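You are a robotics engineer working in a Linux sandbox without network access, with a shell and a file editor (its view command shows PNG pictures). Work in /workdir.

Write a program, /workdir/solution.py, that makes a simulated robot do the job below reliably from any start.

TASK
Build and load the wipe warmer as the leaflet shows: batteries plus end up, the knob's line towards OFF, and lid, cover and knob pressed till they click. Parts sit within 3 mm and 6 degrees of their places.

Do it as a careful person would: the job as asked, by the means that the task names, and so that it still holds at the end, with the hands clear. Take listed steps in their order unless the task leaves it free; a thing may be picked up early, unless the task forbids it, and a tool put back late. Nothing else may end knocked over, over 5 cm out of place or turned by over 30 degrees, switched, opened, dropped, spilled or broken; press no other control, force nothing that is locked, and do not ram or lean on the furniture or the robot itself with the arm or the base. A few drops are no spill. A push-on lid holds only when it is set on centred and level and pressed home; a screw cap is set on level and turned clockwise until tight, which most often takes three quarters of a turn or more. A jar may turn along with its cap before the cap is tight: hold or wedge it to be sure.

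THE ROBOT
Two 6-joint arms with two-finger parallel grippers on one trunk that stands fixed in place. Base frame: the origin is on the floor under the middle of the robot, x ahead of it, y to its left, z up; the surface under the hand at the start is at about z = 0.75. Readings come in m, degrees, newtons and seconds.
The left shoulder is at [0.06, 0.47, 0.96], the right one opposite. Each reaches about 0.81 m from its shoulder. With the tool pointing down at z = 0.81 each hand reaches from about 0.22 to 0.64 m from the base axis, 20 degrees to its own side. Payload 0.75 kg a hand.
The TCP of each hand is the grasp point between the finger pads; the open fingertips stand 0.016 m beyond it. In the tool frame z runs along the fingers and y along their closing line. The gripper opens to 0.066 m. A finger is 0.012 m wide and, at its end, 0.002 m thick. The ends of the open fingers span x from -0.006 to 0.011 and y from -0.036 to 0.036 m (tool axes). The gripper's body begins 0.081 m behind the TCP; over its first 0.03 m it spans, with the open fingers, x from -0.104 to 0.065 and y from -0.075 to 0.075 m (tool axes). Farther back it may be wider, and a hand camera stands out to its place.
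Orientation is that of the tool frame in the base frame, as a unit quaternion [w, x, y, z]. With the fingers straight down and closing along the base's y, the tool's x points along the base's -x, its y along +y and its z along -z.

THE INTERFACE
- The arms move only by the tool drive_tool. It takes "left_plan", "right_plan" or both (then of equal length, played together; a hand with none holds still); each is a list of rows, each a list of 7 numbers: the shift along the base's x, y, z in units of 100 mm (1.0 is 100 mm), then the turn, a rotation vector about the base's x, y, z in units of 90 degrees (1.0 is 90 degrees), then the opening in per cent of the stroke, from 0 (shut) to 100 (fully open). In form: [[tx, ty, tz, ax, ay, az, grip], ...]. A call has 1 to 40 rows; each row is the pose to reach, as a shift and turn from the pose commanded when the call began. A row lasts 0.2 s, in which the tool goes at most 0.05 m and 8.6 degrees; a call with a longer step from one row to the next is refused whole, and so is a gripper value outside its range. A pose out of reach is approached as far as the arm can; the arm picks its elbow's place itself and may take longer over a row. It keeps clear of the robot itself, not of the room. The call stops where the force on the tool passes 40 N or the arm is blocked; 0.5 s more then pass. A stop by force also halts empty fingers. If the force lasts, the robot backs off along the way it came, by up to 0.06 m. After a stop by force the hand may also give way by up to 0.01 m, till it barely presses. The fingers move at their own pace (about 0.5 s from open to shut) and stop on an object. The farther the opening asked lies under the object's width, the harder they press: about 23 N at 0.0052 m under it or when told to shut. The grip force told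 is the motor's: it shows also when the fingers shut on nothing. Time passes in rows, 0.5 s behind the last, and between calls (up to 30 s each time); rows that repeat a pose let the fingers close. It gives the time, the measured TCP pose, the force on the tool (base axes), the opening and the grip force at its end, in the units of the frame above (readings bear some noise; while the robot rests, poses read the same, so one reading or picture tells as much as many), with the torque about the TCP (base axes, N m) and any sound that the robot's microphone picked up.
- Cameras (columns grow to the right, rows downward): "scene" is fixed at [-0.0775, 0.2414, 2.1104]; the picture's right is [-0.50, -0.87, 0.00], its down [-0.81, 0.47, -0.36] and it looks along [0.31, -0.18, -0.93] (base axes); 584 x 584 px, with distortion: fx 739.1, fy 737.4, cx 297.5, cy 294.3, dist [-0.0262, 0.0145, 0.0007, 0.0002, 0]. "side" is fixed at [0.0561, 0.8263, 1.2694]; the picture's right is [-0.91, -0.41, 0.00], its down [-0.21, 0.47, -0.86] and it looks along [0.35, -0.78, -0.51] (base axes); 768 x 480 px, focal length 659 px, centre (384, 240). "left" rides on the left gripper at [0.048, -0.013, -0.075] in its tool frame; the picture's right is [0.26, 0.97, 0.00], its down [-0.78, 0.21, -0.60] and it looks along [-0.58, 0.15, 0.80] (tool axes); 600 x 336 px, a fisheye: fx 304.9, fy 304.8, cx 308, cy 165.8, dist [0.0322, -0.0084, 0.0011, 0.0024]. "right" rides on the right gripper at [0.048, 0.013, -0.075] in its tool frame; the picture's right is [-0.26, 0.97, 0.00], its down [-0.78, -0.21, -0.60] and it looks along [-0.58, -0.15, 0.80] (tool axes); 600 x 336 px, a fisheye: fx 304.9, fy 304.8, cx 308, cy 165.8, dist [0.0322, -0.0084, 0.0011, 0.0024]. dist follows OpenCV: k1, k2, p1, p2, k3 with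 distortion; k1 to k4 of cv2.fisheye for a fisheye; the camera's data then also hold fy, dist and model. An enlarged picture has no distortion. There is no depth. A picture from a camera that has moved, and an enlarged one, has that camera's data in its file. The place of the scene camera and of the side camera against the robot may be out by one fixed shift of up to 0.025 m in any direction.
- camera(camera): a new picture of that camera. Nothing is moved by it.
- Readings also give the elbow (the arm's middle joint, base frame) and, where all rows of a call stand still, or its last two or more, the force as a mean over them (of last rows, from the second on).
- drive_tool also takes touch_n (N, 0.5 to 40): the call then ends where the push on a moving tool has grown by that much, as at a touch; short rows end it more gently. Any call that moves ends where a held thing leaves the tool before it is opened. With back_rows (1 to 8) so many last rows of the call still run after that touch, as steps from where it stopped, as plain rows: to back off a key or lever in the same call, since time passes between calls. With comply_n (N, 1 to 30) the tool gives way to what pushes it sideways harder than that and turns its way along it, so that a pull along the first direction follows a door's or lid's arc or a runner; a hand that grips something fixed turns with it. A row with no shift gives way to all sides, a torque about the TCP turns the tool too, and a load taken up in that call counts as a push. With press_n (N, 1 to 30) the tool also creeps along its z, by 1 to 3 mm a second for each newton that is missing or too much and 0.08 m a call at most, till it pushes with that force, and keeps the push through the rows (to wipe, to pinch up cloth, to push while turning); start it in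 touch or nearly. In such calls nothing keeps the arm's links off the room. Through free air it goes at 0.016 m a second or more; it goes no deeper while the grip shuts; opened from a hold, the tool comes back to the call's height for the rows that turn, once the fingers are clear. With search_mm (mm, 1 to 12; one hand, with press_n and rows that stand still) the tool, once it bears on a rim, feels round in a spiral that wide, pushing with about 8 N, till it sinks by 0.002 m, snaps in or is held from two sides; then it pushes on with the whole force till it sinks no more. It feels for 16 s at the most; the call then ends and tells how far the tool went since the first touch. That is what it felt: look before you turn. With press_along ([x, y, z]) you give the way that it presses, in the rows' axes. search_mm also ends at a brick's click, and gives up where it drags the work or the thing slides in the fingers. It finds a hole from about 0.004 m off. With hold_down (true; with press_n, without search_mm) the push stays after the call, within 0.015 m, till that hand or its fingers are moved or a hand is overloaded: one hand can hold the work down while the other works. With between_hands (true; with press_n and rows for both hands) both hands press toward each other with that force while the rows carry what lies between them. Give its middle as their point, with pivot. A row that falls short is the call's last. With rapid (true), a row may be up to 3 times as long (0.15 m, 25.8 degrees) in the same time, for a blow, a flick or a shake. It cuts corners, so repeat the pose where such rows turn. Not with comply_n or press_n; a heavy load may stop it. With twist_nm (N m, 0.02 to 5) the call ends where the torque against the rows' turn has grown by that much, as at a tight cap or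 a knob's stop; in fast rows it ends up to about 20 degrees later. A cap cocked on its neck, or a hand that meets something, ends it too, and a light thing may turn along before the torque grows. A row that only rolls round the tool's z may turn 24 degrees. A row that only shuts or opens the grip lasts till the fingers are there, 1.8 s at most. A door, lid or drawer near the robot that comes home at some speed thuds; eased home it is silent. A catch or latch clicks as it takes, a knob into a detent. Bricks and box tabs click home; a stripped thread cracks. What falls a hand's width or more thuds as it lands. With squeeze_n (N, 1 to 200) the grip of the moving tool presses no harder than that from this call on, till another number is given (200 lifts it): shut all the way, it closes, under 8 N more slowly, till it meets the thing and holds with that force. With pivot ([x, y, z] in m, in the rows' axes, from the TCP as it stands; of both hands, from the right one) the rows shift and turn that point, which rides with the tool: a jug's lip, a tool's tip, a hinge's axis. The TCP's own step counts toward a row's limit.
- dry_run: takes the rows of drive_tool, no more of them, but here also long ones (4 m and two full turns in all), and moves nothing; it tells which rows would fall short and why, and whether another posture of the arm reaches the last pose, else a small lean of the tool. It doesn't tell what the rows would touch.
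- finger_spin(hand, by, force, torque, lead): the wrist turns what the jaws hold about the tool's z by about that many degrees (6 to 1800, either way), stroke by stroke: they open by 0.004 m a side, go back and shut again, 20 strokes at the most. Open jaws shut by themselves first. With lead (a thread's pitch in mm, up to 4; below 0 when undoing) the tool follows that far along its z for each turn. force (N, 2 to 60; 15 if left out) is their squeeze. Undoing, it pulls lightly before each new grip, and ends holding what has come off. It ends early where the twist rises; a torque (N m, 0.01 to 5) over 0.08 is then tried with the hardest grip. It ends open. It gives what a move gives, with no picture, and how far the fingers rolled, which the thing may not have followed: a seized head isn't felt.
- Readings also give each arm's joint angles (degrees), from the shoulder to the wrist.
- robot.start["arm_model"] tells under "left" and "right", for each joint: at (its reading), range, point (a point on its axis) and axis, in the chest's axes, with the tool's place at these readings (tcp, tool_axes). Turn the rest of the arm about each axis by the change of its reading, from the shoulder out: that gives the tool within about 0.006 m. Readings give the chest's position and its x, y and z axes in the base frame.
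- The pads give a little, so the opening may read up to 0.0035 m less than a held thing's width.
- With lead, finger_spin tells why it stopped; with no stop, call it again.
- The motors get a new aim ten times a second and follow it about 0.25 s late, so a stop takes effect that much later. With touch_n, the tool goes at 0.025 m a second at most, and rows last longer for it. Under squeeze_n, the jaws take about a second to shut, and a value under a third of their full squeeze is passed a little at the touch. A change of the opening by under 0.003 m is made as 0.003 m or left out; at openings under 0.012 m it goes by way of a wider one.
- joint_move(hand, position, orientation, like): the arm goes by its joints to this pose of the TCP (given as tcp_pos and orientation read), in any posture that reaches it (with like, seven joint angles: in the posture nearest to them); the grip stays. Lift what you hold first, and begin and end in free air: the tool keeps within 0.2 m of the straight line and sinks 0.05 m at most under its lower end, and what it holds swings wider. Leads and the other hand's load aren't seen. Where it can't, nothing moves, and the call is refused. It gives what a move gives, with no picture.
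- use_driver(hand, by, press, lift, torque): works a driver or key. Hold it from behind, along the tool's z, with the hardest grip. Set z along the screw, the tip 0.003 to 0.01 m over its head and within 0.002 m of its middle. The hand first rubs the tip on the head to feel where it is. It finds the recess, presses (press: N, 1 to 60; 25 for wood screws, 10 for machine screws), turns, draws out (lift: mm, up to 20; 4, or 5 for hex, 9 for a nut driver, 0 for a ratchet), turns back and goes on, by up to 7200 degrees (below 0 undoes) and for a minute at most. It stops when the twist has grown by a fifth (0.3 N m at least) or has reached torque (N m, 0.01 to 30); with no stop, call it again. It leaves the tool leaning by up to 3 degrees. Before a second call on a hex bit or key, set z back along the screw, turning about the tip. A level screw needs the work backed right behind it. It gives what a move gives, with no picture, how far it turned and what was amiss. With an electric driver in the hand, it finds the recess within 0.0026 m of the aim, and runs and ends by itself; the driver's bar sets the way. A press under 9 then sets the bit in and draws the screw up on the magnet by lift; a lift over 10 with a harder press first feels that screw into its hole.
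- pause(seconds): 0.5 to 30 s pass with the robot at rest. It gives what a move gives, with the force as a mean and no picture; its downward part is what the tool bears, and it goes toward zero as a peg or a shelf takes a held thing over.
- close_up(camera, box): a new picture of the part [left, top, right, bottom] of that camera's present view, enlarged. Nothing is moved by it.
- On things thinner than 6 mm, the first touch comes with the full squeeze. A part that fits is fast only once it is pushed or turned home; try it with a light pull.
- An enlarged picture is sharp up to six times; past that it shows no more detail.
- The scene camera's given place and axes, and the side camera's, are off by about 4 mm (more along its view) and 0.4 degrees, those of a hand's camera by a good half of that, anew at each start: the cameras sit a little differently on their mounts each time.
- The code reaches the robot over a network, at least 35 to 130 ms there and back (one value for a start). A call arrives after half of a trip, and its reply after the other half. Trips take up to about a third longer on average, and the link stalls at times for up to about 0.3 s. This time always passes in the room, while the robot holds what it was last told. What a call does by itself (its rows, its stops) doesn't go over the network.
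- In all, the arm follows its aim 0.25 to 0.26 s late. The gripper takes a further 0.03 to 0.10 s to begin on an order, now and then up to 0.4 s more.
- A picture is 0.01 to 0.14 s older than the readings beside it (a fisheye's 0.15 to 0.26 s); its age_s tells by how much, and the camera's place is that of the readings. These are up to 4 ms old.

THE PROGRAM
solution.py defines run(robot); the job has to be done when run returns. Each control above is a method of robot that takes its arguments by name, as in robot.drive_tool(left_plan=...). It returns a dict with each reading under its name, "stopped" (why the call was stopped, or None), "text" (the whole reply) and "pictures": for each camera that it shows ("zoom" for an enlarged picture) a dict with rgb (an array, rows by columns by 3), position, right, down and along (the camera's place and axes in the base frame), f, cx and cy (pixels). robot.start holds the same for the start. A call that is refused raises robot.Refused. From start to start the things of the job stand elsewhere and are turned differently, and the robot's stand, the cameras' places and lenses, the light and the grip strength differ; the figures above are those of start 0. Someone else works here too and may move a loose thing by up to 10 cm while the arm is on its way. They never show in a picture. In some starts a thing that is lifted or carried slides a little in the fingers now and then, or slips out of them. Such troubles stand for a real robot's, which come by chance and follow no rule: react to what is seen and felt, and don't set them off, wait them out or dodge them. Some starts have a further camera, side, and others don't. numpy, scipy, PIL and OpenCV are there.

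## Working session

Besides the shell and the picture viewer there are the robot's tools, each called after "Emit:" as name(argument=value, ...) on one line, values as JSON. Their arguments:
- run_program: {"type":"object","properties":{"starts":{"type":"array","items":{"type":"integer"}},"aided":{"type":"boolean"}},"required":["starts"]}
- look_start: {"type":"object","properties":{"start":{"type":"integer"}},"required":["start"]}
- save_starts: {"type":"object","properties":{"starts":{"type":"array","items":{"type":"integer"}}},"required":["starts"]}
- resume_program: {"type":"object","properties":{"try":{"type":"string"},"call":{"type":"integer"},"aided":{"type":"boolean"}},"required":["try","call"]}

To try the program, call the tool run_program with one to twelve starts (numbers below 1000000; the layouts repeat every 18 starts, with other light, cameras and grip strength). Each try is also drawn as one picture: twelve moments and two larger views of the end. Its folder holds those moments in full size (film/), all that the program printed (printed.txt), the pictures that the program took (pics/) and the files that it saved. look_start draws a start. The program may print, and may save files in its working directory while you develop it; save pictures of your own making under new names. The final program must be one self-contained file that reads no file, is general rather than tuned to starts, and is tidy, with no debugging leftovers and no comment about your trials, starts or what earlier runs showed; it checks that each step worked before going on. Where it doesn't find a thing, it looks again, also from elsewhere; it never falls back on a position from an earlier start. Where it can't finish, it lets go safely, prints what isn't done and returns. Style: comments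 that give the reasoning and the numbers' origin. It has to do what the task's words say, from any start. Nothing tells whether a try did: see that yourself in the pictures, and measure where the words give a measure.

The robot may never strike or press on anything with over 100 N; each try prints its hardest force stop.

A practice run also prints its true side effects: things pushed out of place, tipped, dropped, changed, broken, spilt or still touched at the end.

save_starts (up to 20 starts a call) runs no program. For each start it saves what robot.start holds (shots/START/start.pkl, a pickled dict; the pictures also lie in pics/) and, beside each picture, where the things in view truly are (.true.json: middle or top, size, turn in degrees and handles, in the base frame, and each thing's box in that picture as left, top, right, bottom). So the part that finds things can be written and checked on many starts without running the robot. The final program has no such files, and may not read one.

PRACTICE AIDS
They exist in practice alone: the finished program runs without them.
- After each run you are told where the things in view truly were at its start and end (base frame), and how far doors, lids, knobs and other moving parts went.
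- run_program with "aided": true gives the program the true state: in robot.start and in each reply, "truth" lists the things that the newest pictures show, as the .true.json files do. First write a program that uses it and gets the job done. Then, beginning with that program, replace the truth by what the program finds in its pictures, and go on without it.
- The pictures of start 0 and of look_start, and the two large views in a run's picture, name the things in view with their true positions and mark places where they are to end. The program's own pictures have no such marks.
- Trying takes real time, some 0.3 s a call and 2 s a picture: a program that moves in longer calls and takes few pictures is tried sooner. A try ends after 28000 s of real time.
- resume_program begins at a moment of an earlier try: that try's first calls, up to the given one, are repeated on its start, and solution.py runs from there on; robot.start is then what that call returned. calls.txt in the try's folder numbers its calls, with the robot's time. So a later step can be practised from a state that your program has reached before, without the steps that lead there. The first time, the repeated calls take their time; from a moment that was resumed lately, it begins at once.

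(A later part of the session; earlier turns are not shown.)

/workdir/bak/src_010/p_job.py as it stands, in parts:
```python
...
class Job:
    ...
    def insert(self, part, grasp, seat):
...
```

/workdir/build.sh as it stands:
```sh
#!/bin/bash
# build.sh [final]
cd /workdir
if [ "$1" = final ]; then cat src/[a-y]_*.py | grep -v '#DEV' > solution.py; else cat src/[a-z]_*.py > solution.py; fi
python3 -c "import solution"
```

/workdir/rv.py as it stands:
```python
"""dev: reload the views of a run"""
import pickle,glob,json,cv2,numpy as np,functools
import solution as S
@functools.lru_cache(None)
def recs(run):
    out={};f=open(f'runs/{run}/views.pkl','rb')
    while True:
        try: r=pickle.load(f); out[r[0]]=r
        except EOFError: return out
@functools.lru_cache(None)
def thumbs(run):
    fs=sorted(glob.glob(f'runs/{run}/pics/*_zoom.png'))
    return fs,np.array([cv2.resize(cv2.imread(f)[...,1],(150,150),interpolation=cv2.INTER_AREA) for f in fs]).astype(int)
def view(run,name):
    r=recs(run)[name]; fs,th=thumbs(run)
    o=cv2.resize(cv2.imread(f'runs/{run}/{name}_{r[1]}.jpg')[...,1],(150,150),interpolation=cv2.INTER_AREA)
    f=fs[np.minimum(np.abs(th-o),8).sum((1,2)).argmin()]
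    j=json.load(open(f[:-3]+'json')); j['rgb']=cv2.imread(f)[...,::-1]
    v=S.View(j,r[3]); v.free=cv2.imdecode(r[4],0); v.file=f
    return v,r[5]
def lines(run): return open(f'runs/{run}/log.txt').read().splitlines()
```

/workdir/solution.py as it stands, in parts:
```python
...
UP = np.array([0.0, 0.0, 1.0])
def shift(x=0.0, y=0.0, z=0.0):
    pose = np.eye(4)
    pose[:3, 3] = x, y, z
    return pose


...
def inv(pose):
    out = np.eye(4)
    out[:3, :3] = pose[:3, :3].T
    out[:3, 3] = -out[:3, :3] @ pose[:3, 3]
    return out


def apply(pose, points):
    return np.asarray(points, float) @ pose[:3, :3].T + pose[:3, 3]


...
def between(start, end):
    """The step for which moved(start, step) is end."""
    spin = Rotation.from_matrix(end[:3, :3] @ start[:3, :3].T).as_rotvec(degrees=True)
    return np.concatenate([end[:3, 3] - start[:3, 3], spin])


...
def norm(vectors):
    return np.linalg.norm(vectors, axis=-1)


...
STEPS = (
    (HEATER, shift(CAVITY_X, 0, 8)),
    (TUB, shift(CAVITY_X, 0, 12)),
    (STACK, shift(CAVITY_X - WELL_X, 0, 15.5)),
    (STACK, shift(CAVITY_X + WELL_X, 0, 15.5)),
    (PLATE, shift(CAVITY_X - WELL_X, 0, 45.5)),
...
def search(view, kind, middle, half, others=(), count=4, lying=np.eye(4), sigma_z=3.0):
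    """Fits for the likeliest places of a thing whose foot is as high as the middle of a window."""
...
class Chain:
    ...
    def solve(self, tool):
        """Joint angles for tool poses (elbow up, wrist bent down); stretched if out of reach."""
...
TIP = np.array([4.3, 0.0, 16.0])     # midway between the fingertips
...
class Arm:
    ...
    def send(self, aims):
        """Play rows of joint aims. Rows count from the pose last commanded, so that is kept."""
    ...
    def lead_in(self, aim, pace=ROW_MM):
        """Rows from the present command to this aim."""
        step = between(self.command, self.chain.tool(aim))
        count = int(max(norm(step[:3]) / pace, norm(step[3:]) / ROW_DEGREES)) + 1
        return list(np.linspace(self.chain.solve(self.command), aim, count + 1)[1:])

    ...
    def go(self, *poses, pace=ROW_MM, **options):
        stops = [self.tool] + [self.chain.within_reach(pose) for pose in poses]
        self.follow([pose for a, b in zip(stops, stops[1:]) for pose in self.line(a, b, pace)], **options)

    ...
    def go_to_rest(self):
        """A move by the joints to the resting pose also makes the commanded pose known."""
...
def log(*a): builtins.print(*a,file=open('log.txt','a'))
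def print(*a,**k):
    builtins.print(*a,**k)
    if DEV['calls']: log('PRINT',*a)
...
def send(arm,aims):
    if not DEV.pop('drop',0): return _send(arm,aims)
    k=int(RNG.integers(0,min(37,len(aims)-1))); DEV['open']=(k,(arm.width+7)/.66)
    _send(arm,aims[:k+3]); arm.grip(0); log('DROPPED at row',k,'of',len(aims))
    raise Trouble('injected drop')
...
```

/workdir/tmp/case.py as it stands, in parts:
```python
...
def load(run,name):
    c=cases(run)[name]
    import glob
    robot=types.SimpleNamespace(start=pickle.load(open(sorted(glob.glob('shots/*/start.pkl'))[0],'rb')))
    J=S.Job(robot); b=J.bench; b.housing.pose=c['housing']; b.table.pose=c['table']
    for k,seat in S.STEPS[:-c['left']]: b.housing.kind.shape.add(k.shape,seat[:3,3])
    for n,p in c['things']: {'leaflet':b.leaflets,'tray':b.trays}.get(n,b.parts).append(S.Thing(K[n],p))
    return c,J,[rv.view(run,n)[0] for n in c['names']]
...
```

Emit:
run_program(starts=[126,127,128,129,130,131,132,133,134,135,136,138])

```text
start 126: the program ran to its end; ended at 865 s after 395 calls; force stops 0; side effects: none; picture: runs/023_start126/film.png
truly, at the start (base frame, m): warmer housing middle [0.378, 0.006, 0.788], turned 6.0 degrees; heater plate middle [0.353, 0.368, 0.767], turned -93.0 degrees; twin tub middle [0.473, 0.359, 0.776], turned 89.0 degrees; wipe stack middle [0.345, 0.236, 0.769], turned -93.0 degrees; press plate middle [0.288, -0.33, 0.761], turned -98.0 degrees; wipe stack middle [0.485, 0.228, 0.769], turned -93.0 degrees; press plate middle [0.426, -0.35, 0.761], turned -98.0 degrees; battery middle [0.281, -0.139, 0.779], turned -98.0 degrees; battery middle [0.345, -0.148, 0.779], turned -98.0 degrees; warmer lid middle [0.448, -0.216, 0.77], turned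 -98.0 degrees; battery cover middle [0.301, -0.204, 0.764], turned -98.0 degrees; heat knob middle [0.292, -0.267, 0.763], turned -98.0 degrees; parts tray middle [0.37, -0.253, 0.757], turned -98.0 degrees; parts tray middle [0.42, 0.314, 0.757], turned -93.0 degrees; wipe warmer leaflet middle [0.658, -0.01, 0.883], turned -94.0 degrees
truly, at the end (base frame, m): warmer housing middle [0.337, -0.03, 0.788], turned -5.0 degrees; heater plate middle [0.299, -0.027, 0.771], turned 175.0 degrees; twin tub middle [0.299, -0.026, 0.784], turned -5.0 degrees; wipe stack middle [0.333, -0.03, 0.781], turned 175.0 degrees; press plate middle [0.334, -0.028, 0.803], turned -5.0 degrees; wipe stack middle [0.263, -0.024, 0.781], turned 175.0 degrees; press plate middle [0.264, -0.022, 0.803], turned -5.0 degrees; battery middle [0.412, -0.031, 0.803], turned -94.0 degrees; battery middle [0.415, -0.001, 0.803], turned -80.0 degrees; warmer lid middle [0.299, -0.026, 0.824], turned -5.0 degrees; battery cover middle [0.413, -0.017, 0.824], turned -5.0 degrees; heat knob middle [0.408, -0.072, 0.823], turned -5.0 degrees
truly, parts that move: yellow bottle lid turns from 0 (shut) to 150 (open) degrees: -0 at the start, -0 to -0 on the way, -0 at the end; navy bottle lid turns from 0 (shut) to 150 (open) degrees: -0 at the start, -0 to -0 on the way, -0 at the end; cream bottle lid turns from 0 (shut) to 150 (open) degrees: -0 at the start, -0 to -0 on the way, -0 at the end
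Twin tub, attempt 1: the twin tub sticks 5 mm over its seat
Wipe stack, attempt 1: stopped in row 10 (left hand): the held thing left the tool; the commanded pose is now the measured one
Press plate, attempt 1: the fingers did not get to their place
The wipe warmer is built and loaded.

start 127: the program ran to its end; ended at 668 s after 362 calls; force stops 0; side effects: none; picture: runs/023_start127/film.png
truly, at the start (base frame, m): warmer housing middle [0.411, 0.016, 0.788], turned 108.0 degrees; heater plate middle [0.305, 0.369, 0.767], turned -90.0 degrees; twin tub middle [0.445, 0.368, 0.776], turned -90.0 degrees; wipe stack middle [0.305, 0.237, 0.769], turned -90.0 degrees; press plate middle [0.315, -0.377, 0.761], turned -92.0 degrees; wipe stack middle [0.445, 0.236, 0.769], turned -90.0 degrees; press plate middle [0.454, -0.382, 0.761], turned -92.0 degrees; battery middle [0.287, -0.188, 0.779], turned -92.0 degrees; battery middle [0.352, -0.19, 0.779], turned -92.0 degrees; warmer lid middle [0.462, -0.246, 0.77], turned -92.0 degrees; battery cover middle [0.314, -0.251, 0.764], turned -92.0 degrees; heat knob middle [0.312, -0.314, 0.763], turned -92.0 degrees; wipe warmer leaflet middle [0.646, 0.025, 0.883], turned -88.0 degrees; parts tray middle [0.388, -0.292, 0.757], turned -92.0 degrees; parts tray middle [0.375, 0.319, 0.757], turned -90.0 degrees
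truly, at the end (base frame, m): warmer housing middle [0.343, 0.018, 0.788], turned 171.0 degrees; heater plate middle [0.381, 0.012, 0.771], turned 171.0 degrees; twin tub middle [0.381, 0.012, 0.784], turned 171.0 degrees; wipe stack middle [0.347, 0.017, 0.781], turned 171.0 degrees; press plate middle [0.347, 0.018, 0.803], turned -9.0 degrees; wipe stack middle [0.416, 0.007, 0.781], turned 171.0 degrees; press plate middle [0.415, 0.006, 0.803], turned -9.0 degrees; battery middle [0.268, 0.025, 0.803], turned -63.0 degrees; battery middle [0.263, -0.004, 0.803], turned -64.0 degrees; warmer lid middle [0.381, 0.013, 0.824], turned -9.0 degrees; battery cover middle [0.266, 0.01, 0.824], turned -9.0 degrees; heat knob middle [0.275, 0.066, 0.823], turned 171.0 degrees
truly, parts that move: yellow bottle lid turns from 0 (shut) to 150 (open) degrees: -0 at the start, -0 to -0 on the way, -0 at the end
The wipe warmer is built and loaded.

start 128: the program ran to its end; ended at 835 s after 437 calls; force stops 0; side effects: none; picture: runs/023_start128/film.png
truly, at the start (base frame, m): warmer housing middle [0.458, 0.069, 0.788], turned 38.0 degrees; heater plate middle [0.324, 0.425, 0.767], turned -77.0 degrees; twin tub middle [0.461, 0.456, 0.776], turned -77.0 degrees; wipe stack middle [0.353, 0.296, 0.769], turned -77.0 degrees; press plate middle [0.483, -0.307, 0.761], turned -76.0 degrees; wipe stack middle [0.49, 0.327, 0.769], turned -77.0 degrees; press plate middle [0.619, -0.273, 0.761], turned -76.0 degrees; battery middle [0.403, -0.134, 0.779], turned -76.0 degrees; battery middle [0.466, -0.118, 0.779], turned -76.0 degrees; warmer lid middle [0.587, -0.141, 0.77], turned -76.0 degrees; battery cover middle [0.447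, -0.186, 0.764], turned -76.0 degrees; heat knob middle [0.463, -0.248, 0.763], turned -76.0 degrees; parts tray middle [0.529, -0.205, 0.757], turned -76.0 degrees
truly, at the end (base frame, m): warmer housing middle [0.41, 0.001, 0.788], turned 171.0 degrees; heater plate middle [0.448, -0.006, 0.771], turned -9.0 degrees; twin tub middle [0.448, -0.006, 0.784], turned -9.0 degrees; wipe stack middle [0.414, -0.001, 0.781], turned -9.0 degrees; press plate middle [0.481, -0.012, 0.803], turned -9.0 degrees; wipe stack middle [0.482, -0.012, 0.781], turned -10.0 degrees; press plate middle [0.413, 0.001, 0.803], turned -9.0 degrees; battery middle [0.334, 0.008, 0.803], turned -65.0 degrees; battery middle [0.33, -0.021, 0.803], turned -49.0 degrees; warmer lid middle [0.447, -0.005, 0.824], turned -9.0 degrees; battery cover middle [0.332, -0.007, 0.824], turned -9.0 degrees; heat knob middle [0.341, 0.049, 0.823], turned 172.0 degrees
truly, parts that move: yellow bottle lid turns from 0 (shut) to 150 (open) degrees: -0 at the start, -0 to -0 on the way, -0 at the end; cream bottle lid turns from 0 (shut) to 150 (open) degrees: -0 at the start, -0 to -0 on the way, -0 at the end; navy bottle lid turns from 0 (shut) to 150 (open) degrees: -0 at the start, -0 to -0 on the way, -0 at the end
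Twin tub, attempt 1: stopped in row 6 (left hand): the held thing left the tool; the commanded pose is now the measured one
Press plate, attempt 1: stopped in row 8 (right hand): the held thing left the tool; the commanded pose is now the measured one
The wipe warmer is built and loaded.

start 129: the program ran to its end; ended at 683 s after 346 calls; force stops 0; side effects: none; picture: runs/023_start129/film.png
truly, at the start (base frame, m): warmer housing middle [0.374, 0.049, 0.788], turned 114.0 degrees; heater plate middle [0.264, 0.38, 0.767], turned -83.0 degrees; twin tub middle [0.403, 0.396, 0.776], turned -83.0 degrees; wipe stack middle [0.279, 0.249, 0.769], turned -83.0 degrees; press plate middle [0.334, -0.327, 0.761], turned -84.0 degrees; wipe stack middle [0.418, 0.265, 0.769], turned -83.0 degrees; press plate middle [0.473, -0.311, 0.761], turned -84.0 degrees; battery middle [0.278, -0.144, 0.779], turned -84.0 degrees; battery middle [0.343, -0.137, 0.779], turned -84.0 degrees; warmer lid middle [0.46, -0.176, 0.77], turned -84.0 degrees; battery cover middle [0.315, -0.202, 0.764], turned -84.0 degrees; heat knob middle [0.322, -0.265, 0.763], turned -84.0 degrees; parts tray middle [0.394, -0.231, 0.757], turned -84.0 degrees; parts tray middle [0.339, 0.339, 0.757], turned -83.0 degrees; wipe warmer leaflet middle [0.622, 0.069, 0.883], turned -83.0 degrees; yellow bottle lid middle [0.753, 0.141, 0.907], turned to -0.0 degrees (shut 0.0, open 150.0)
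truly, at the end (base frame, m): warmer housing middle [0.326, 0.043, 0.788], turned 136.0 degrees; heater plate middle [0.354, 0.016, 0.771], turned -44.0 degrees; twin tub middle [0.353, 0.016, 0.784], turned -44.0 degrees; wipe stack middle [0.328, 0.042, 0.781], turned 136.0 degrees; press plate middle [0.329, 0.041, 0.803], turned -44.0 degrees; wipe stack middle [0.378, -0.007, 0.781], turned 136.0 degrees; press plate middle [0.379, -0.007, 0.803], turned -44.0 degrees; battery middle [0.248, 0.07, 0.803], turned -55.0 degrees; battery middle [0.269, 0.092, 0.803], turned -56.0 degrees; warmer lid middle [0.353, 0.016, 0.824], turned -44.0 degrees; battery cover middle [0.259, 0.081, 0.824], turned -45.0 degrees; heat knob middle [0.298, 0.121, 0.823], turned 135.0 degrees
truly, parts that move: yellow bottle lid turns from 0 (shut) to 150 (open) degrees: -0 at the start, -0 to -0 on the way, -0 at the end
Press plate, attempt 1: stopped in row 6 (right hand): the held thing left the tool; the commanded pose is now the measured one
The wipe warmer is built and loaded.

start 130: the program ran to its end; ended at 711 s after 350 calls; force stops 0; side effects: none; picture: runs/023_start130/film.png
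truly, at the start (base frame, m): warmer housing middle [0.439, -0.064, 0.788], turned 8.0 degrees; heater plate middle [0.486, 0.306, 0.767], turned -106.0 degrees; twin tub middle [0.621, 0.267, 0.776], turned -106.0 degrees; wipe stack middle [0.45, 0.179, 0.769], turned -106.0 degrees; press plate middle [0.301, -0.447, 0.761], turned -107.0 degrees; wipe stack middle [0.585, 0.14, 0.769], turned -106.0 degrees; press plate middle [0.435, -0.489, 0.761], turned -107.0 degrees; battery middle [0.324, -0.257, 0.779], turned -107.0 degrees; battery middle [0.386, -0.276, 0.779], turned -107.0 degrees; warmer lid middle [0.477, -0.359, 0.77], turned -107.0 degrees; battery cover middle [0.334, -0.325, 0.764], turned -107.0 degrees; heat knob middle [0.315, -0.385, 0.763], turned -107.0 degrees; parts tray middle [0.394, -0.384, 0.757], turned -107.0 degrees; parts tray middle [0.54, 0.239, 0.757], turned -106.0 degrees
truly, at the end (base frame, m): warmer housing middle [0.409, -0.081, 0.788], turned -4.0 degrees; heater plate middle [0.371, -0.078, 0.771], turned 176.0 degrees; twin tub middle [0.371, -0.078, 0.784], turned 176.0 degrees; wipe stack middle [0.337, -0.075, 0.781], turned 176.0 degrees; press plate middle [0.405, -0.081, 0.803], turned -4.0 degrees; wipe stack middle [0.406, -0.08, 0.781], turned 176.0 degrees; press plate middle [0.335, -0.076, 0.803], turned -4.0 degrees; battery middle [0.484, -0.081, 0.803], turned -80.0 degrees; battery middle [0.486, -0.051, 0.803], turned -82.0 degrees; warmer lid middle [0.371, -0.078, 0.824], turned -4.0 degrees; battery cover middle [0.485, -0.066, 0.824], turned -4.0 degrees; heat knob middle [0.481, -0.122, 0.823], turned -5.0 degrees
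truly, parts that move: yellow bottle lid turns from 0 (shut) to 150 (open) degrees: -0 at the start, -0 to -0 on the way, -0 at the end; navy bottle lid turns from 0 (shut) to 150 (open) degrees: -0 at the start, -0 to -0 on the way, -0 at the end
Press plate, attempt 1: the press plate is not where it was expected
The wipe warmer is built and loaded.

start 131: the program ran to its end; ended at 1145 s after 524 calls; force stops 0; side effects: none; picture: runs/023_start131/film.png
truly, at the start (base frame, m): warmer housing middle [0.482, -0.053, 0.788], turned -69.0 degrees; heater plate middle [0.455, 0.295, 0.767], turned -100.0 degrees; twin tub middle [0.592, 0.271, 0.776], turned -100.0 degrees; wipe stack middle [0.432, 0.165, 0.769], turned -100.0 degrees; press plate middle [0.328, -0.411, 0.761], turned -100.0 degrees; wipe stack middle [0.57, 0.141, 0.769], turned -100.0 degrees; press plate middle [0.466, -0.434, 0.761], turned -100.0 degrees; battery middle [0.325, -0.22, 0.779], turned -100.0 degrees; battery middle [0.389, -0.231, 0.779], turned -100.0 degrees; warmer lid middle [0.491, -0.301, 0.77], turned -100.0 degrees; battery cover middle [0.344, -0.286, 0.764], turned -100.0 degrees; heat knob middle [0.334, -0.348, 0.763], turned -100.0 degrees; parts tray middle [0.515, 0.234, 0.757], turned -100.0 degrees; parts tray middle [0.412, -0.336, 0.757], turned -100.0 degrees; wipe warmer leaflet middle [0.71, -0.104, 0.883], turned -100.0 degrees
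truly, at the end (base frame, m): warmer housing middle [0.382, -0.044, 0.788], turned -98.0 degrees; heater plate middle [0.388, -0.006, 0.771], turned -98.0 degrees; twin tub middle [0.387, -0.007, 0.784], turned -98.0 degrees; wipe stack middle [0.392, 0.027, 0.781], turned -99.0 degrees; press plate middle [0.391, 0.027, 0.803], turned -99.0 degrees; wipe stack middle [0.382, -0.041, 0.781], turned -98.0 degrees; press plate middle [0.382, -0.041, 0.803], turned -98.0 degrees; battery middle [0.376, -0.118, 0.803], turned -81.0 degrees; battery middle [0.406, -0.123, 0.803], turned -124.0 degrees; warmer lid middle [0.388, -0.006, 0.824], turned -98.0 degrees; battery cover middle [0.391, -0.121, 0.824], turned -98.0 degrees; heat knob middle [0.336, -0.113, 0.823], turned -99.0 degrees
truly, parts that move: yellow bottle lid turns from 0 (shut) to 150 (open) degrees: -0 at the start, -0 to -0 on the way, -0 at the end; cream bottle lid turns from 0 (shut) to 150 (open) degrees: -0 at the start, -0 to -0 on the way, -0 at the end; navy bottle lid turns from 0 (shut) to 150 (open) degrees: -0 at the start, -0 to -0 on the way, -0 at the end
Heater plate, attempt 1: stopped in row 13 (left hand): the held thing left the tool; the commanded pose is now the measured one
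Heater plate, attempt 2: stopped in row 8 (left hand): the held thing left the tool; the commanded pose is now the measured one
Twin tub, attempt 1: stopped in row 8 (left hand): the held thing left the tool; the commanded pose is now the measured one
Twin tub, attempt 2: stopped in row 7 (left hand): the held thing left the tool; the commanded pose is now the measured one
Press plate, attempt 1: the fingers did not get to their place
The wipe warmer is built and loaded.

start 132: the program ran to its end; ended at 704 s after 364 calls; force stops 0; side effects: none; picture: runs/023_start132/film.png
truly, at the start (base frame, m): warmer housing middle [0.458, -0.042, 0.788], turned -131.0 degrees; heater plate middle [0.425, 0.327, 0.767], turned -99.0 degrees; twin tub middle [0.563, 0.306, 0.776], turned -99.0 degrees; wipe stack middle [0.405, 0.196, 0.769], turned -99.0 degrees; press plate middle [0.287, -0.415, 0.761], turned -102.0 degrees; wipe stack middle [0.544, 0.175, 0.769], turned -99.0 degrees; press plate middle [0.424, -0.444, 0.761], turned -102.0 degrees; battery middle [0.293, -0.223, 0.779], turned -102.0 degrees; battery middle [0.356, -0.237, 0.779], turned -102.0 degrees; warmer lid middle [0.455, -0.311, 0.77], turned -102.0 degrees; battery cover middle [0.309, -0.29, 0.764], turned -102.0 degrees; heat knob middle [0.296, -0.352, 0.763], turned -102.0 degrees; parts tray middle [0.374, -0.343, 0.757], turned -102.0 degrees; wet wipe middle [0.666, -0.356, 0.759], its own corners [[0.681, -0.339, 0.756], [0.719, -0.322, 0.753], [0.611, -0.394, 0.772], [0.617, -0.408, 0.75]], 27% lying open; navy bottle lid middle [0.769, -0.452, 0.922], turned to -0.0 degrees (shut 0.0, open 150.0); navy bottle lid middle [0.806, -0.328, 0.922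], turned to -0.0 degrees (shut 0.0, open 150.0)
truly, at the end (base frame, m): warmer housing middle [0.344, -0.03, 0.788], turned -96.0 degrees; heater plate middle [0.349, 0.008, 0.771], turned -96.0 degrees; twin tub middle [0.348, 0.008, 0.784], turned -97.0 degrees; wipe stack middle [0.352, 0.044, 0.781], turned -97.0 degrees; press plate middle [0.352, 0.044, 0.803], turned -97.0 degrees; wipe stack middle [0.345, -0.028, 0.781], turned -97.0 degrees; press plate middle [0.344, -0.027, 0.803], turned -97.0 degrees; battery middle [0.341, -0.105, 0.803], turned -93.0 degrees; battery middle [0.371, -0.109, 0.803], turned -107.0 degrees; warmer lid middle [0.349, 0.008, 0.824], turned -96.0 degrees; battery cover middle [0.356, -0.106, 0.824], turned -97.0 degrees; heat knob middle [0.3, -0.1, 0.823], turned -96.0 degrees
truly, parts that move: navy bottle lid turns from 0 (shut) to 150 (open) degrees: -0 at the start, -0 to -0 on the way, -0 at the end; navy bottle lid turns from 0 (shut) to 150 (open) degrees: -0 at the start, -0 to -0 on the way, -0 at the end; yellow bottle lid turns from 0 (shut) to 150 (open) degrees: -0 at the start, -0 to -0 on the way, -0 at the end; cream bottle lid turns from 0 (shut) to 150 (open) degrees: -0 at the start, -0 to -0 on the way, -0 at the end
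Twin tub, attempt 1: the twin tub sticks 7 mm over its seat
The wipe warmer is built and loaded.

start 133: the program ran to its end; ended at 618 s after 322 calls; force stops 0; side effects: none; picture: runs/023_start133/film.png
truly, at the start (base frame, m): warmer housing middle [0.345, 0.128, 0.788], turned 61.0 degrees; heater plate middle [0.242, 0.45, 0.767], turned -78.0 degrees; twin tub middle [0.378, 0.48, 0.776], turned -78.0 degrees; wipe stack middle [0.27, 0.321, 0.769], turned -78.0 degrees; press plate middle [0.4, -0.307, 0.761], turned -77.0 degrees; wipe stack middle [0.407, 0.351, 0.769], turned -78.0 degrees; press plate middle [0.536, -0.276, 0.761], turned -77.0 degrees; battery middle [0.324, -0.132, 0.779], turned -77.0 degrees; battery middle [0.387, -0.117, 0.779], turned -77.0 degrees; warmer lid middle [0.508, -0.143, 0.77], turned -77.0 degrees; battery cover middle [0.367, -0.185, 0.764], turned -77.0 degrees; heat knob middle [0.381, -0.247, 0.763], turned -77.0 degrees; parts tray middle [0.448, -0.206, 0.757], turned -77.0 degrees; parts tray middle [0.321, 0.416, 0.757], turned -78.0 degrees; wipe warmer leaflet middle [0.629, 0.177, 0.883], turned -78.0 degrees
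truly, at the end (base frame, m): warmer housing middle [0.352, -0.009, 0.788], turned 9.0 degrees; heater plate middle [0.315, -0.015, 0.771], turned -171.0 degrees; twin tub middle [0.314, -0.014, 0.784], turned -170.0 degrees; wipe stack middle [0.35, -0.007, 0.781], turned -170.0 degrees; press plate middle [0.348, -0.009, 0.803], turned 10.0 degrees; wipe stack middle [0.28, -0.019, 0.781], turned -170.0 degrees; press plate middle [0.279, -0.019, 0.803], turned -171.0 degrees; battery middle [0.42, 0.038, 0.803], turned -47.0 degrees; battery middle [0.425, 0.009, 0.803], turned -97.0 degrees; warmer lid middle [0.314, -0.015, 0.824], turned 10.0 degrees; battery cover middle [0.423, 0.023, 0.824], turned 10.0 degrees; heat knob middle [0.432, -0.032, 0.823], turned 10.0 degrees
truly, parts that move: yellow bottle lid turns from 0 (shut) to 150 (open) degrees: -0 at the start, -0 to -0 on the way, -0 at the end; cream bottle lid turns from 0 (shut) to 150 (open) degrees: -0 at the start, -0 to -0 on the way, -0 at the end; navy bottle lid turns from 0 (shut) to 150 (open) degrees: -0 at the start, -0 to -0 on the way, -0 at the end
The wipe warmer is built and loaded.

start 134: the program ran to its end; ended at 658 s after 350 calls; force stops 0; side effects: none; picture: runs/023_start134/film.png
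truly, at the start (base frame, m): warmer housing middle [0.41, 0.105, 0.788], turned 88.0 degrees; heater plate middle [0.31, 0.468, 0.767], turned -79.0 degrees; twin tub middle [0.447, 0.495, 0.776], turned -79.0 degrees; wipe stack middle [0.335, 0.338, 0.769], turned -79.0 degrees; press plate middle [0.433, -0.281, 0.761], turned -80.0 degrees; wipe stack middle [0.472, 0.365, 0.769], turned -79.0 degrees; press plate middle [0.571, -0.255, 0.761], turned -80.0 degrees; battery middle [0.365, -0.102, 0.779], turned -80.0 degrees; battery middle [0.428, -0.09, 0.779], turned -80.0 degrees; warmer lid middle [0.548, -0.121, 0.77], turned -80.0 degrees; battery cover middle [0.405, -0.158, 0.764], turned -80.0 degrees; heat knob middle [0.417, -0.22, 0.763], turned -80.0 degrees; parts tray middle [0.486, -0.181, 0.757], turned -80.0 degrees; parts tray middle [0.388, 0.432, 0.757], turned -79.0 degrees; wipe warmer leaflet middle [0.69, 0.185, 0.883], turned -79.0 degrees
truly, at the end (base frame, m): warmer housing middle [0.404, 0.021, 0.788], turned -172.0 degrees; heater plate middle [0.442, 0.026, 0.771], turned 8.0 degrees; twin tub middle [0.442, 0.025, 0.784], turned 8.0 degrees; wipe stack middle [0.408, 0.019, 0.781], turned 8.0 degrees; press plate middle [0.408, 0.02, 0.803], turned 8.0 degrees; wipe stack middle [0.476, 0.03, 0.781], turned 8.0 degrees; press plate middle [0.477, 0.03, 0.803], turned 9.0 degrees; battery middle [0.33, 0.004, 0.803], turned -76.0 degrees; battery middle [0.335, -0.025, 0.803], turned -38.0 degrees; warmer lid middle [0.441, 0.026, 0.824], turned 9.0 degrees; battery cover middle [0.333, -0.01, 0.824], turned 8.0 degrees; heat knob middle [0.324, 0.045, 0.823], turned -172.0 degrees
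truly, parts that move: yellow bottle lid turns from 0 (shut) to 150 (open) degrees: -0 at the start, -0 to -0 on the way, -0 at the end
The wipe warmer is built and loaded.

start 135: the program ran to its end; ended at 631 s after 321 calls; force stops 0; side effects: none; picture: runs/023_start135/film.png
truly, at the start (base frame, m): warmer housing middle [0.385, 0.075, 0.788], turned 48.0 degrees; heater plate middle [0.271, 0.429, 0.767], turned -78.0 degrees; twin tub middle [0.408, 0.459, 0.776], turned -78.0 degrees; wipe stack middle [0.299, 0.3, 0.769], turned -78.0 degrees; press plate middle [0.427, -0.326, 0.761], turned -79.0 degrees; wipe stack middle [0.436, 0.329, 0.769], turned -78.0 degrees; press plate middle [0.564, -0.298, 0.761], turned -79.0 degrees; battery middle [0.356, -0.148, 0.779], turned -79.0 degrees; battery middle [0.42, -0.135, 0.779], turned -79.0 degrees; warmer lid middle [0.54, -0.165, 0.77], turned -79.0 degrees; battery cover middle [0.397, -0.203, 0.764], turned -79.0 degrees; heat knob middle [0.41, -0.265, 0.763], turned -79.0 degrees; parts tray middle [0.478, -0.226, 0.757], turned -79.0 degrees; parts tray middle [0.35, 0.395, 0.757], turned -78.0 degrees; wipe warmer leaflet middle [0.673, 0.154, 0.883], turned -79.0 degrees
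truly, at the end (base frame, m): warmer housing middle [0.376, -0.033, 0.788], turned 5.0 degrees; heater plate middle [0.338, -0.037, 0.771], turned -175.0 degrees; twin tub middle [0.338, -0.037, 0.784], turned -175.0 degrees; wipe stack middle [0.373, -0.034, 0.781], turned -175.0 degrees; press plate middle [0.304, -0.039, 0.803], turned 5.0 degrees; wipe stack middle [0.303, -0.04, 0.781], turned -175.0 degrees; press plate middle [0.372, -0.033, 0.803], turned 6.0 degrees; battery middle [0.447, 0.009, 0.803], turned -50.0 degrees; battery middle [0.45, -0.021, 0.803], turned -74.0 degrees; warmer lid middle [0.338, -0.037, 0.824], turned 5.0 degrees; battery cover middle [0.448, -0.006, 0.824], turned 5.0 degrees; heat knob middle [0.454, -0.062, 0.823], turned 5.0 degrees
truly, parts that move: yellow bottle lid turns from 0 (shut) to 150 (open) degrees: -0 at the start, -0 to -0 on the way, -0 at the end; cream bottle lid turns from 0 (shut) to 150 (open) degrees: -0 at the start, -0 to -0 on the way, -0 at the end; navy bottle lid turns from 0 (shut) to 150 (open) degrees: -0 at the start, -0 to -0 on the way, -0 at the end
The wipe warmer is built and loaded.

start 136: the program ran to its end; ended at 749 s after 362 calls; force stops 0; side effects: none; picture: runs/023_start136/film.png
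truly, at the start (base frame, m): warmer housing middle [0.459, 0.107, 0.788], turned -172.0 degrees; heater plate middle [0.362, 0.433, 0.767], turned -82.0 degrees; twin tub middle [0.501, 0.452, 0.776], turned -82.0 degrees; wipe stack middle [0.38, 0.302, 0.769], turned -82.0 degrees; press plate middle [0.458, -0.298, 0.761], turned -82.0 degrees; wipe stack middle [0.518, 0.321, 0.769], turned -82.0 degrees; press plate middle [0.596, -0.278, 0.761], turned -82.0 degrees; battery middle [0.396, -0.117, 0.779], turned -82.0 degrees; battery middle [0.46, -0.108, 0.779], turned -82.0 degrees; warmer lid middle [0.579, -0.143, 0.77], turned -82.0 degrees; battery cover middle [0.435, -0.175, 0.764], turned -82.0 degrees; heat knob middle [0.444, -0.237, 0.763], turned -82.0 degrees; parts tray middle [0.514, -0.201, 0.757], turned -82.0 degrees; parts tray middle [0.438, 0.393, 0.757], turned -82.0 degrees; wipe warmer leaflet middle [0.726, 0.129, 0.883], turned -82.0 degrees
truly, at the end (base frame, m): warmer housing middle [0.44, 0.006, 0.788], turned -171.0 degrees; heater plate middle [0.479, 0.011, 0.771], turned -171.0 degrees; twin tub middle [0.477, 0.011, 0.784], turned -171.0 degrees; wipe stack middle [0.443, 0.007, 0.781], turned -172.0 degrees; press plate middle [0.513, 0.017, 0.803], turned 9.0 degrees; wipe stack middle [0.513, 0.016, 0.781], turned -171.0 degrees; press plate middle [0.441, 0.004, 0.803], turned 8.0 degrees; battery middle [0.367, -0.01, 0.803], turned -71.0 degrees; battery middle [0.371, -0.04, 0.803], turned -48.0 degrees; warmer lid middle [0.478, 0.012, 0.824], turned 9.0 degrees; battery cover middle [0.369, -0.025, 0.824], turned 9.0 degrees; heat knob middle [0.361, 0.03, 0.823], turned -172.0 degrees
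truly, parts that move: yellow bottle lid turns from 0 (shut) to 150 (open) degrees: -0 at the start, -0 to -0 on the way, -0 at the end
Wipe stack, attempt 1: stopped in row 7 (left hand): the held thing left the tool; the commanded pose is now the measured one
Press plate, attempt 1: the fingers did not get to their place
The wipe warmer is built and loaded.

start 138: the program ran to its end; ended at 639 s after 320 calls; force stops 0; side effects: none; picture: runs/023_start138/film.png
truly, at the start (base frame, m): warmer housing middle [0.449, 0.006, 0.788], turned -25.0 degrees; heater plate middle [0.431, 0.318, 0.767], turned -98.0 degrees; twin tub middle [0.57, 0.299, 0.776], turned -98.0 degrees; wipe stack middle [0.413, 0.187, 0.769], turned -98.0 degrees; press plate middle [0.303, -0.454, 0.761], turned -101.0 degrees; wipe stack middle [0.552, 0.168, 0.769], turned -98.0 degrees; press plate middle [0.44, -0.481, 0.761], turned -101.0 degrees; battery middle [0.304, -0.263, 0.779], turned -101.0 degrees; battery middle [0.368, -0.275, 0.779], turned -101.0 degrees; warmer lid middle [0.468, -0.348, 0.77], turned -101.0 degrees; battery cover middle [0.322, -0.33, 0.764], turned -101.0 degrees; heat knob middle [0.31, -0.392, 0.763], turned -101.0 degrees; parts tray middle [0.388, -0.381, 0.757], turned -101.0 degrees; parts tray middle [0.494, 0.259, 0.757], turned -98.0 degrees
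truly, at the end (base frame, m): warmer housing middle [0.392, -0.063, 0.788], turned -12.0 degrees; heater plate middle [0.355, -0.054, 0.771], turned 168.0 degrees; twin tub middle [0.355, -0.054, 0.784], turned 168.0 degrees; wipe stack middle [0.322, -0.046, 0.781], turned 168.0 degrees; press plate middle [0.39, -0.061, 0.803], turned -12.0 degrees; wipe stack middle [0.389, -0.06, 0.781], turned 168.0 degrees; press plate middle [0.321, -0.047, 0.803], turned -12.0 degrees; battery middle [0.466, -0.073, 0.803], turned -90.0 degrees; battery middle [0.472, -0.043, 0.803], turned -64.0 degrees; warmer lid middle [0.354, -0.055, 0.824], turned -12.0 degrees; battery cover middle [0.469, -0.058, 0.824], turned -12.0 degrees; heat knob middle [0.458, -0.113, 0.823], turned -12.0 degrees
truly, parts that move: yellow bottle lid turns from 0 (shut) to 150 (open) degrees: -0 at the start, -0 to -0 on the way, -0 at the end; navy bottle lid turns from 0 (shut) to 150 (open) degrees: -0 at the start, -0 to -0 on the way, -0 at the end
The wipe warmer is built and loaded.
```

```bash
cd /workdir && for s in 126 128 129 131 132 136; do echo "######## $s"; grep -v "!! [0-9]* \['head pan[^']*'\]" runs/023_start$s/log.txt | awk '/=====/{buf=""} {buf=buf "\n" $0} /PRINT.*attempt/{print buf}' | cut -c1-170; done
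```

```text
######## 126

c47 125s ===== twin tub left 0.05 0.00 15.20
c49 131s v019 part 0.91 407.88 [-1.6 -0.1 1.8 0.2 -0.6 0.2]
c51 135s v020 part 0.89 335.28 [-0.8 -0.5 -0.8 -0. 0.6 0. ]
c55 144s v021 held 0.92 300.51 [ 0. 0.1 2.5 -0.1 0.2 -0.1] 14.20
c55 144s v022 hous 0.82 181.41 [ 0.1 0.2 -0.1 -0. 0.4 0. ]
c57 146s v023 held 0.93 302.63 [-0. 0. -0. -0. -0. 0.] 14.20
c57 146s v024 hous 0.96 158.85 [-0.1 -0.5 0.4 0. -0.3 -0. ]
c59 150s hop 0 [ 0.6 1. -7.3] [-0.8 2.4 0. ]
c60 152s down 29.86 [ 0.2 -1.4 1.1]
c61 154s down 15.05 [ 0.2 -0.4 0.8]
c62 156s down 5.26 [-2.2 3.7 9.3]
c63 158s push 6 [-1.6 2.9 4.1] 14.20
c64 159s push 12 [ 2.9 -4.3 13.2] 14.20
PRINT Twin tub, attempt 1: the twin tub sticks 5 mm over its seat

c132 324s ===== wipe stack left 0.83 0.00 53
c134 331s v045 part 1.00 121.04 [-1.4 -1.6 1.5 -0.1 -0. 0.5]
c136 334s v046 part 1.00 128.06 [ 0.3 0.1 -0.3 -0.3 -0.5 0. ]
   !! 139 ['stopped in row 10 (left hand): the held thing left the tool; the commanded pose is now the measured one']
PRINT Wipe stack, attempt 1: stopped in row 10 (left hand): the held thing left the tool; the commanded pose is now the measured one

c176 427s ===== press plate right 0.22 0.00 22
c179 442s v059 part 0.93 187.94 [ 7.9 7. -0.8 -0.2 -0.7 0.2]
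PRINT Press plate, attempt 1: the fingers did not get to their place
######## 128

c51 127s ===== twin tub left 0.09 2.50 15.20
c53 134s v019 part 0.91 410.88 [ 0.6 0.7 1.5 -0.1 -1. 0.3]
c55 137s v020 part 0.94 346.63 [-0.9 0. -0.5 -0.2 0.8 -0. ]
   !! 57 ['stopped in row 6 (left hand): the held thing left the tool; the commanded pose is now the measured one']
PRINT Twin tub, attempt 1: stopped in row 6 (left hand): the held thing left the tool; the commanded pose is now the measured one

c259 489s ===== press plate right 0.78 7.50 22
c262 505s v101 part 0.94 196.88 [-3. -2. -1.5 -0.3 -0.7 0.2]
c266 511s v102 part 0.93 175.50 [-0.7 -0.1 0.9 -0. 0.1 0. ]
   !! 270 ['stopped in row 8 (right hand): the held thing left the tool; the commanded pose is now the measured one']
PRINT Press plate, attempt 1: stopped in row 8 (right hand): the held thing left the tool; the commanded pose is now the measured one
######## 129

c158 338s ===== press plate right 0.34 2.50 22
c160 345s v059 part 0.91 202.48 [ 0.1 1. 0.9 -0.6 -0.6 -0.7]
c162 348s v060 part 0.89 166.84 [-0.3 -0.6 0.2 0.3 -0.1 -0.1]
   !! 164 ['stopped in row 6 (right hand): the held thing left the tool; the commanded pose is now the measured one']
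PRINT Press plate, attempt 1: stopped in row 6 (right hand): the held thing left the tool; the commanded pose is now the measured one
######## 131

c64 129s ===== heater plate left 0.41 5.00 5
c67 142s v028 part 0.96 166.90 [ 3.6 -0.2 -0.4 -0.1 -0.3 -0.5]
c69 145s v029 part 0.92 136.33 [-0.3 -0.1 -0.1 0.2 0.1 -0. ]
c73 153s far 0.86 0.90 [ 0.9 -0.1 6.8 0.1 0.5 0. ]
c73 153s v030 held 0.90 105.90 [ 0.9 -0.1 6.8 0.1 0.5 0. ] 4.60
c73 153s v031 hous 0.95 355.28 [-0.8 0.1 -0.6 -0.4 0.3 -0.1]
c75 155s v032 held 0.90 105.74 [-0. -0. -0.5 -0.1 -0.4 -0. ] 4.60
c75 155s v033 hous 0.96 256.76 [-0.1 -0.5 0.2 -0.1 -0.1 0. ]
c78 160s hop 0 [ 1.1 0.7 -8.3] [0. 0.5 0.1]
c79 161s down 32.83 [ 1.2 -0.9 0.8]
c80 163s down 22.77 [-1. 0.7 -0.7]
c81 165s down 9.58 [-1. 3.1 -0.3]
c82 167s down 5.98 [-4.3 5.8 10.8]
c83 168s push 6 [-0.4 -1.1 7.1] 4.60
c84 170s push 12 [ 3.2 -3.9 12.4] 4.60
   !! 86 ['stopped in row 13 (left hand): the held thing left the tool; the commanded pose is now the measured one']
PRINT Heater plate, attempt 1: stopped in row 13 (left hand): the held thing left the tool; the commanded pose is now the measured one

c114 301s ===== heater plate left 0.42 5.00 5
c116 330s v044 part 0.97 168.81 [ 1.2 -0.9 3.2 -1.3 -1.4 0.3]
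c118 333s v045 part 0.91 137.31 [-0.7 0. -0.2 0.2 0.3 -0.1]
   !! 120 ['stopped in row 8 (left hand): the held thing left the tool; the commanded pose is now the measured one']
PRINT Heater plate, attempt 2: stopped in row 8 (left hand): the held thing left the tool; the commanded pose is now the measured one

c160 440s ===== twin tub left 0.50 7.50 15.20
c162 445s v058 part 0.89 422.06 [ 2.7 0.3 -3.6 -0.2 -1.1 -0.4]
c164 448s v059 part 0.92 378.97 [-1.4 -0.1 -0.3 -0. 1.1 -0.1]
   !! 166 ['stopped in row 8 (left hand): the held thing left the tool; the commanded pose is now the measured one']
PRINT Twin tub, attempt 1: stopped in row 8 (left hand): the held thing left the tool; the commanded pose is now the measured one

c181 492s ===== twin tub left 0.51 7.50 15.20
c183 525s v064 part 0.90 424.99 [-0.4 -1.1 -2.6 -0.3 -0.3 -0.3]
c185 528s v065 part 0.90 365.66 [-1.2 0. 0.1 0.3 1. -0. ]
   !! 188 ['heard: thud', 'stopped in row 7 (left hand): the held thing left the tool; the commanded pose is now the measured one']
PRINT Twin tub, attempt 2: stopped in row 7 (left hand): the held thing left the tool; the commanded pose is now the measured one

c275 721s ===== press plate right 1.11 7.50 44
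c278 735s v094 part 0.96 200.85 [-0.5 0.4 -0.1 0.1 -0.2 -0.5]
PRINT Press plate, attempt 1: the fingers did not get to their place
######## 132

c86 179s ===== twin tub left 0.11 0.00 15.20
c88 185s v032 part 0.93 425.15 [-1.9 1.1 -0.8 -0.2 -0.5 0.2]
c90 188s v033 part 0.92 341.69 [-0.7 0.1 -0.8 0.4 0.7 -0.1]
c94 197s v034 held 0.92 292.34 [-0. -0.1 -0.2 0.1 0. -0.1] 14.10
c94 197s v035 hous 0.99 149.13 [-0.3 0.4 -0.7 -0.1 0.1 0. ]
c96 199s v036 held 0.92 294.40 [-0. -0. -0. -0. -0. -0.] 14.10
c96 199s v037 hous 0.95 121.70 [ 0.3 -0.1 0.4 -0.1 -0.1 -0. ]
c102 208s hop 0 [-0.9 0.2 -5.8] [ 0.8 -0.7 0.8]
c103 210s down 34.49 [-0.5 -2.1 1.2]
c104 212s down 22.57 [ 0. -0.9 0.9]
c105 214s down 11.65 [-0.2 -0.7 1.5]
c106 216s down 7.24 [-3. 4.6 13.3]
c107 218s push 6 [-1.1 1.3 7.2] 14.10
c108 219s push 12 [-0.8 0.3 10.4] 14.10
PRINT Twin tub, attempt 1: the twin tub sticks 7 mm over its seat
######## 136

c77 173s ===== wipe stack left 1.20 5.00 53
c79 180s v027 part 0.90 103.79 [-3.8 -0.3 1.6 0. -0.3 1. ]
c81 183s v028 part 0.94 112.69 [-0.3 -0.3 0.1 -0.4 -0.1 0.2]
   !! 83 ['stopped in row 7 (left hand): the held thing left the tool; the commanded pose is now the measured one']
PRINT Wipe stack, attempt 1: stopped in row 7 (left hand): the held thing left the tool; the commanded pose is now the measured one

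c171 373s ===== press plate right 6.36 27.50 44
c174 393s v058 part 0.98 189.26 [ 5.4 1.1 -1.2 -0.2 -0.6 0.8]
PRINT Press plate, attempt 1: the fingers did not get to their place
```

```bash
cd /workdir && cat > tmp/firstlook.py <<'E'
import sys,re; sys.path.insert(0,'/workdir')
from solution import *
import rv,glob
st=pickle.load(open('shots/0/start.pkl','rb'))
class R: start=st
arms={s:Arm(R,s) for s in('left','right')}
K={k.name:k for k,_ in STEPS}
for f in [f for p in sys.argv[1:] for f in sorted(glob.glob(f'runs/{p}*/log.txt'))]:
    run=f.split('/')[1]; rec=rv.recs(run); out=[]; first=0
    for l in open(f):
        w=l.split()
        if 'measured one' in l and '!!' in l: out.append('STOP-'+('L' if 'left hand' in l else 'R' if 'right hand' in l else '?'))
        if len(w)<4 or '!!' in l: continue
        if w[2]=='=====': m=re.match(r'(.*) (left|right)',' '.join(w[3:])); k=K[m.group(1)]; side=m.group(2); first=1
        if w[3]=='part' and first:
            first=0; r=rec[w[2]]; ch=np.array([float(x) for x in re.search(r'\[([^\]]*)\]',l).group(1).split()])
            fg=[np.array([float(x) for x in re.search(r'\[([^\]]*)\]',x).group(1).split()]) for x in open(f) if ' cal ' in x][3 if side=='left' else 7]
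            tool=r[3]@inv(shift(*-fg)@arms[side].given_mount)
            e=apply(tool,TIP)-(r[5][0][:3,3]-ch[:3])-(60+k.tips)*UP
            out.append('%s%.0f'%(side[0],norm(e)))
    print(run,' '.join(out))
E
python3 tmp/firstlook.py 023
```

```text
023_start126 l1 l2 l2 l2 l2 STOP-L l22 r4 r2 r2 r1 r5 r7 r1 r1
023_start127 l0 l1 l4 l2 r1 r3 r1 r8 r1 r1 r2
023_start128 l2 l2 STOP-L l1 l2 l3 r2 r3 STOP-R r4 r2 r1 r1 r1 r2
023_start129 l1 l1 l2 l2 r1 r1 STOP-R r2 r2 r7 r6 r2 r1
023_start130 l1 l2 l2 l3 r2 r0 r2 r1 r0 r8 r2 r2
023_start131 l1 STOP-L l20 STOP-L l23 l2 STOP-L l1 STOP-L l2 l2 l3 r3 r3 r3 r5 r6 r1 r3 r5
023_start132 l1 l7 l2 l2 l2 r2 r2 r2 r6 r0 r1 r1
023_start133 l1 l2 l1 l3 r2 r4 r2 r3 r7 r2 r2
023_start134 l2 l1 l2 l2 r1 r1 r2 r4 r2 r2 r1
023_start135 l2 l2 l1 l0 r1 r2 r2 r1 r10 r2 r2
023_start136 l2 l3 l2 STOP-L l1 l2 r4 r3 r1 r2 r4 r3 r1 r2
023_start138 l1 l2 l1 l2 r1 r1 r1 r8 r7 r2 r1
```

```bash
cd /workdir && ./build.sh && cat >> solution.py <<'E'
def run(robot):
    L,R=Arm(robot,'left'),Arm(robot,'right')
    L.go_to_rest(); R.go_to_rest()
    def trip(tag,arm=R):
        out=[]
        for _ in range(3):
            arm.send(arm.lead_in(arm.chain.solve(arm.gate))); out.append(between(arm.gate,arm.tool))
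            arm.send(arm.lead_in(arm.chain.solve(arm.rest)))
        print(tag,arm.side,np.mean(out,0),np.std(out,0),'at rest',between(arm.rest,arm.tool))
    trip('fresh'); trip('after other joint_move',L)
    L.go_to_rest(); trip('after other joint_move'); trip('fresh',L)
    L.go(L.gate)
    for k in range(3):
        r=robot.drive_tool(left_plan=[[0,0,-0.2*i,0,0,0,100] for i in range(1,13)],touch_n=3)
        print(r['stopped'])
        robot.drive_tool(left_plan=[[0,0,0.3,0,0,0,100]])
        trip('after other stop')
    R.go_to_rest(); trip('fresh')
E
```

```text
(no output)
```

Emit:
run_program(starts=[14], aided=true)

```text
start 14: the program ran to its end; ended at 162 s after 59 calls; force stops 0; side effects: none; picture: runs/024_start14/film.png
truly, at the start (base frame, m): warmer housing middle [0.528, -0.046, 0.788], turned -98.0 degrees; heater plate middle [0.489, 0.31, 0.767], turned -103.0 degrees; twin tub middle [0.628, 0.306, 0.776], turned 163.0 degrees; wipe stack middle [0.459, 0.181, 0.769], turned -103.0 degrees; press plate middle [0.346, -0.399, 0.761], turned -103.0 degrees; wipe stack middle [0.595, 0.149, 0.769], turned -103.0 degrees; press plate middle [0.483, -0.43, 0.761], turned -103.0 degrees; battery middle [0.353, -0.208, 0.779], turned -103.0 degrees; battery middle [0.417, -0.222, 0.779], turned -103.0 degrees; warmer lid middle [0.515, -0.297, 0.77], turned -103.0 degrees; battery cover middle [0.369, -0.275, 0.764], turned -103.0 degrees; heat knob middle [0.355, -0.336, 0.763], turned -103.0 degrees; parts tray middle [0.434, -0.328, 0.757], turned -103.0 degrees; parts tray middle [0.546, 0.245, 0.757], turned -103.0 degrees
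truly, at the end (base frame, m): warmer housing middle [0.528, -0.046, 0.788], turned -98.0 degrees; heater plate middle [0.489, 0.31, 0.767], turned -103.0 degrees; twin tub middle [0.628, 0.306, 0.776], turned 163.0 degrees; wipe stack middle [0.459, 0.181, 0.769], turned -103.0 degrees; press plate middle [0.346, -0.399, 0.761], turned -103.0 degrees; wipe stack middle [0.595, 0.149, 0.769], turned -103.0 degrees; press plate middle [0.483, -0.43, 0.761], turned -103.0 degrees; battery middle [0.353, -0.208, 0.779], turned -103.0 degrees; battery middle [0.417, -0.222, 0.779], turned -103.0 degrees; warmer lid middle [0.515, -0.297, 0.77], turned -103.0 degrees; battery cover middle [0.369, -0.275, 0.764], turned -103.0 degrees; heat knob middle [0.355, -0.336, 0.763], turned -103.0 degrees; parts tray middle [0.546, 0.245, 0.757], turned -103.0 degrees
fresh right [-3.7 -2.9 -6.2 -1.1  0.8  0.4] [0.7 0.2 0.1 0.  0.1 0.1] at rest [ 0.5  0.7 -3.2 -0.7 -0.3 -0.1]
after other joint_move left [-4.3  3.4 -6.   1.   0.8 -0.4] [0.3 0.3 0.4 0.1 0.1 0.1] at rest [ 0.2 -0.8 -3.8  0.8 -0.1  0.3]
after other joint_move right [-4.  -3.2 -6.3 -1.   0.9  0.4] [0.3 0.6 0.5 0.1 0.1 0.1] at rest [ 0.2  1.2 -3.2 -0.8 -0.3 -0.2]
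fresh left [-4.4  3.2 -5.9  1.   0.9 -0.4] [0.1 0.5 0.4 0.  0.  0. ] at rest [ 1.1 -1.6 -3.7  1.  -0.4  0.4]
None
after other stop right [-4.1 -3.9 -6.1 -1.   0.9  0.3] [0.6 0.3 0.4 0.1 0.1 0. ] at rest [ 0.3  0.4 -3.8 -0.7 -0.2 -0.2]
stopped in row 5 (left hand): the force on the tool changed by as much as was asked; the commanded pose now lies on the row's line, as far along as the tool got
after other stop right [-4.2 -1.7 -6.  -1.   0.7  0.2] [0.3 0.7 0.6 0.1 0.1 0.1] at rest [ 0.1  2.6 -3.4 -0.5 -0.3 -0.5]
stopped in row 3 (left hand): the force on the tool changed by as much as was asked; the commanded pose now lies on the row's line, as far along as the tool got
after other stop right [-4.5  0.3 -5.9 -0.8  0.6 -0.1] [0.3 0.5 0.4 0.1 0.1 0.1] at rest [-0.2  4.6 -2.4 -0.4 -0.4 -0.9]
fresh right [-3.4 -4.1 -6.  -1.1  1.   0.2] [0.3 0.7 0.6 0.1 0.  0.1] at rest [ 1.5  1.  -3.9 -0.8 -0.3 -0.4]
```

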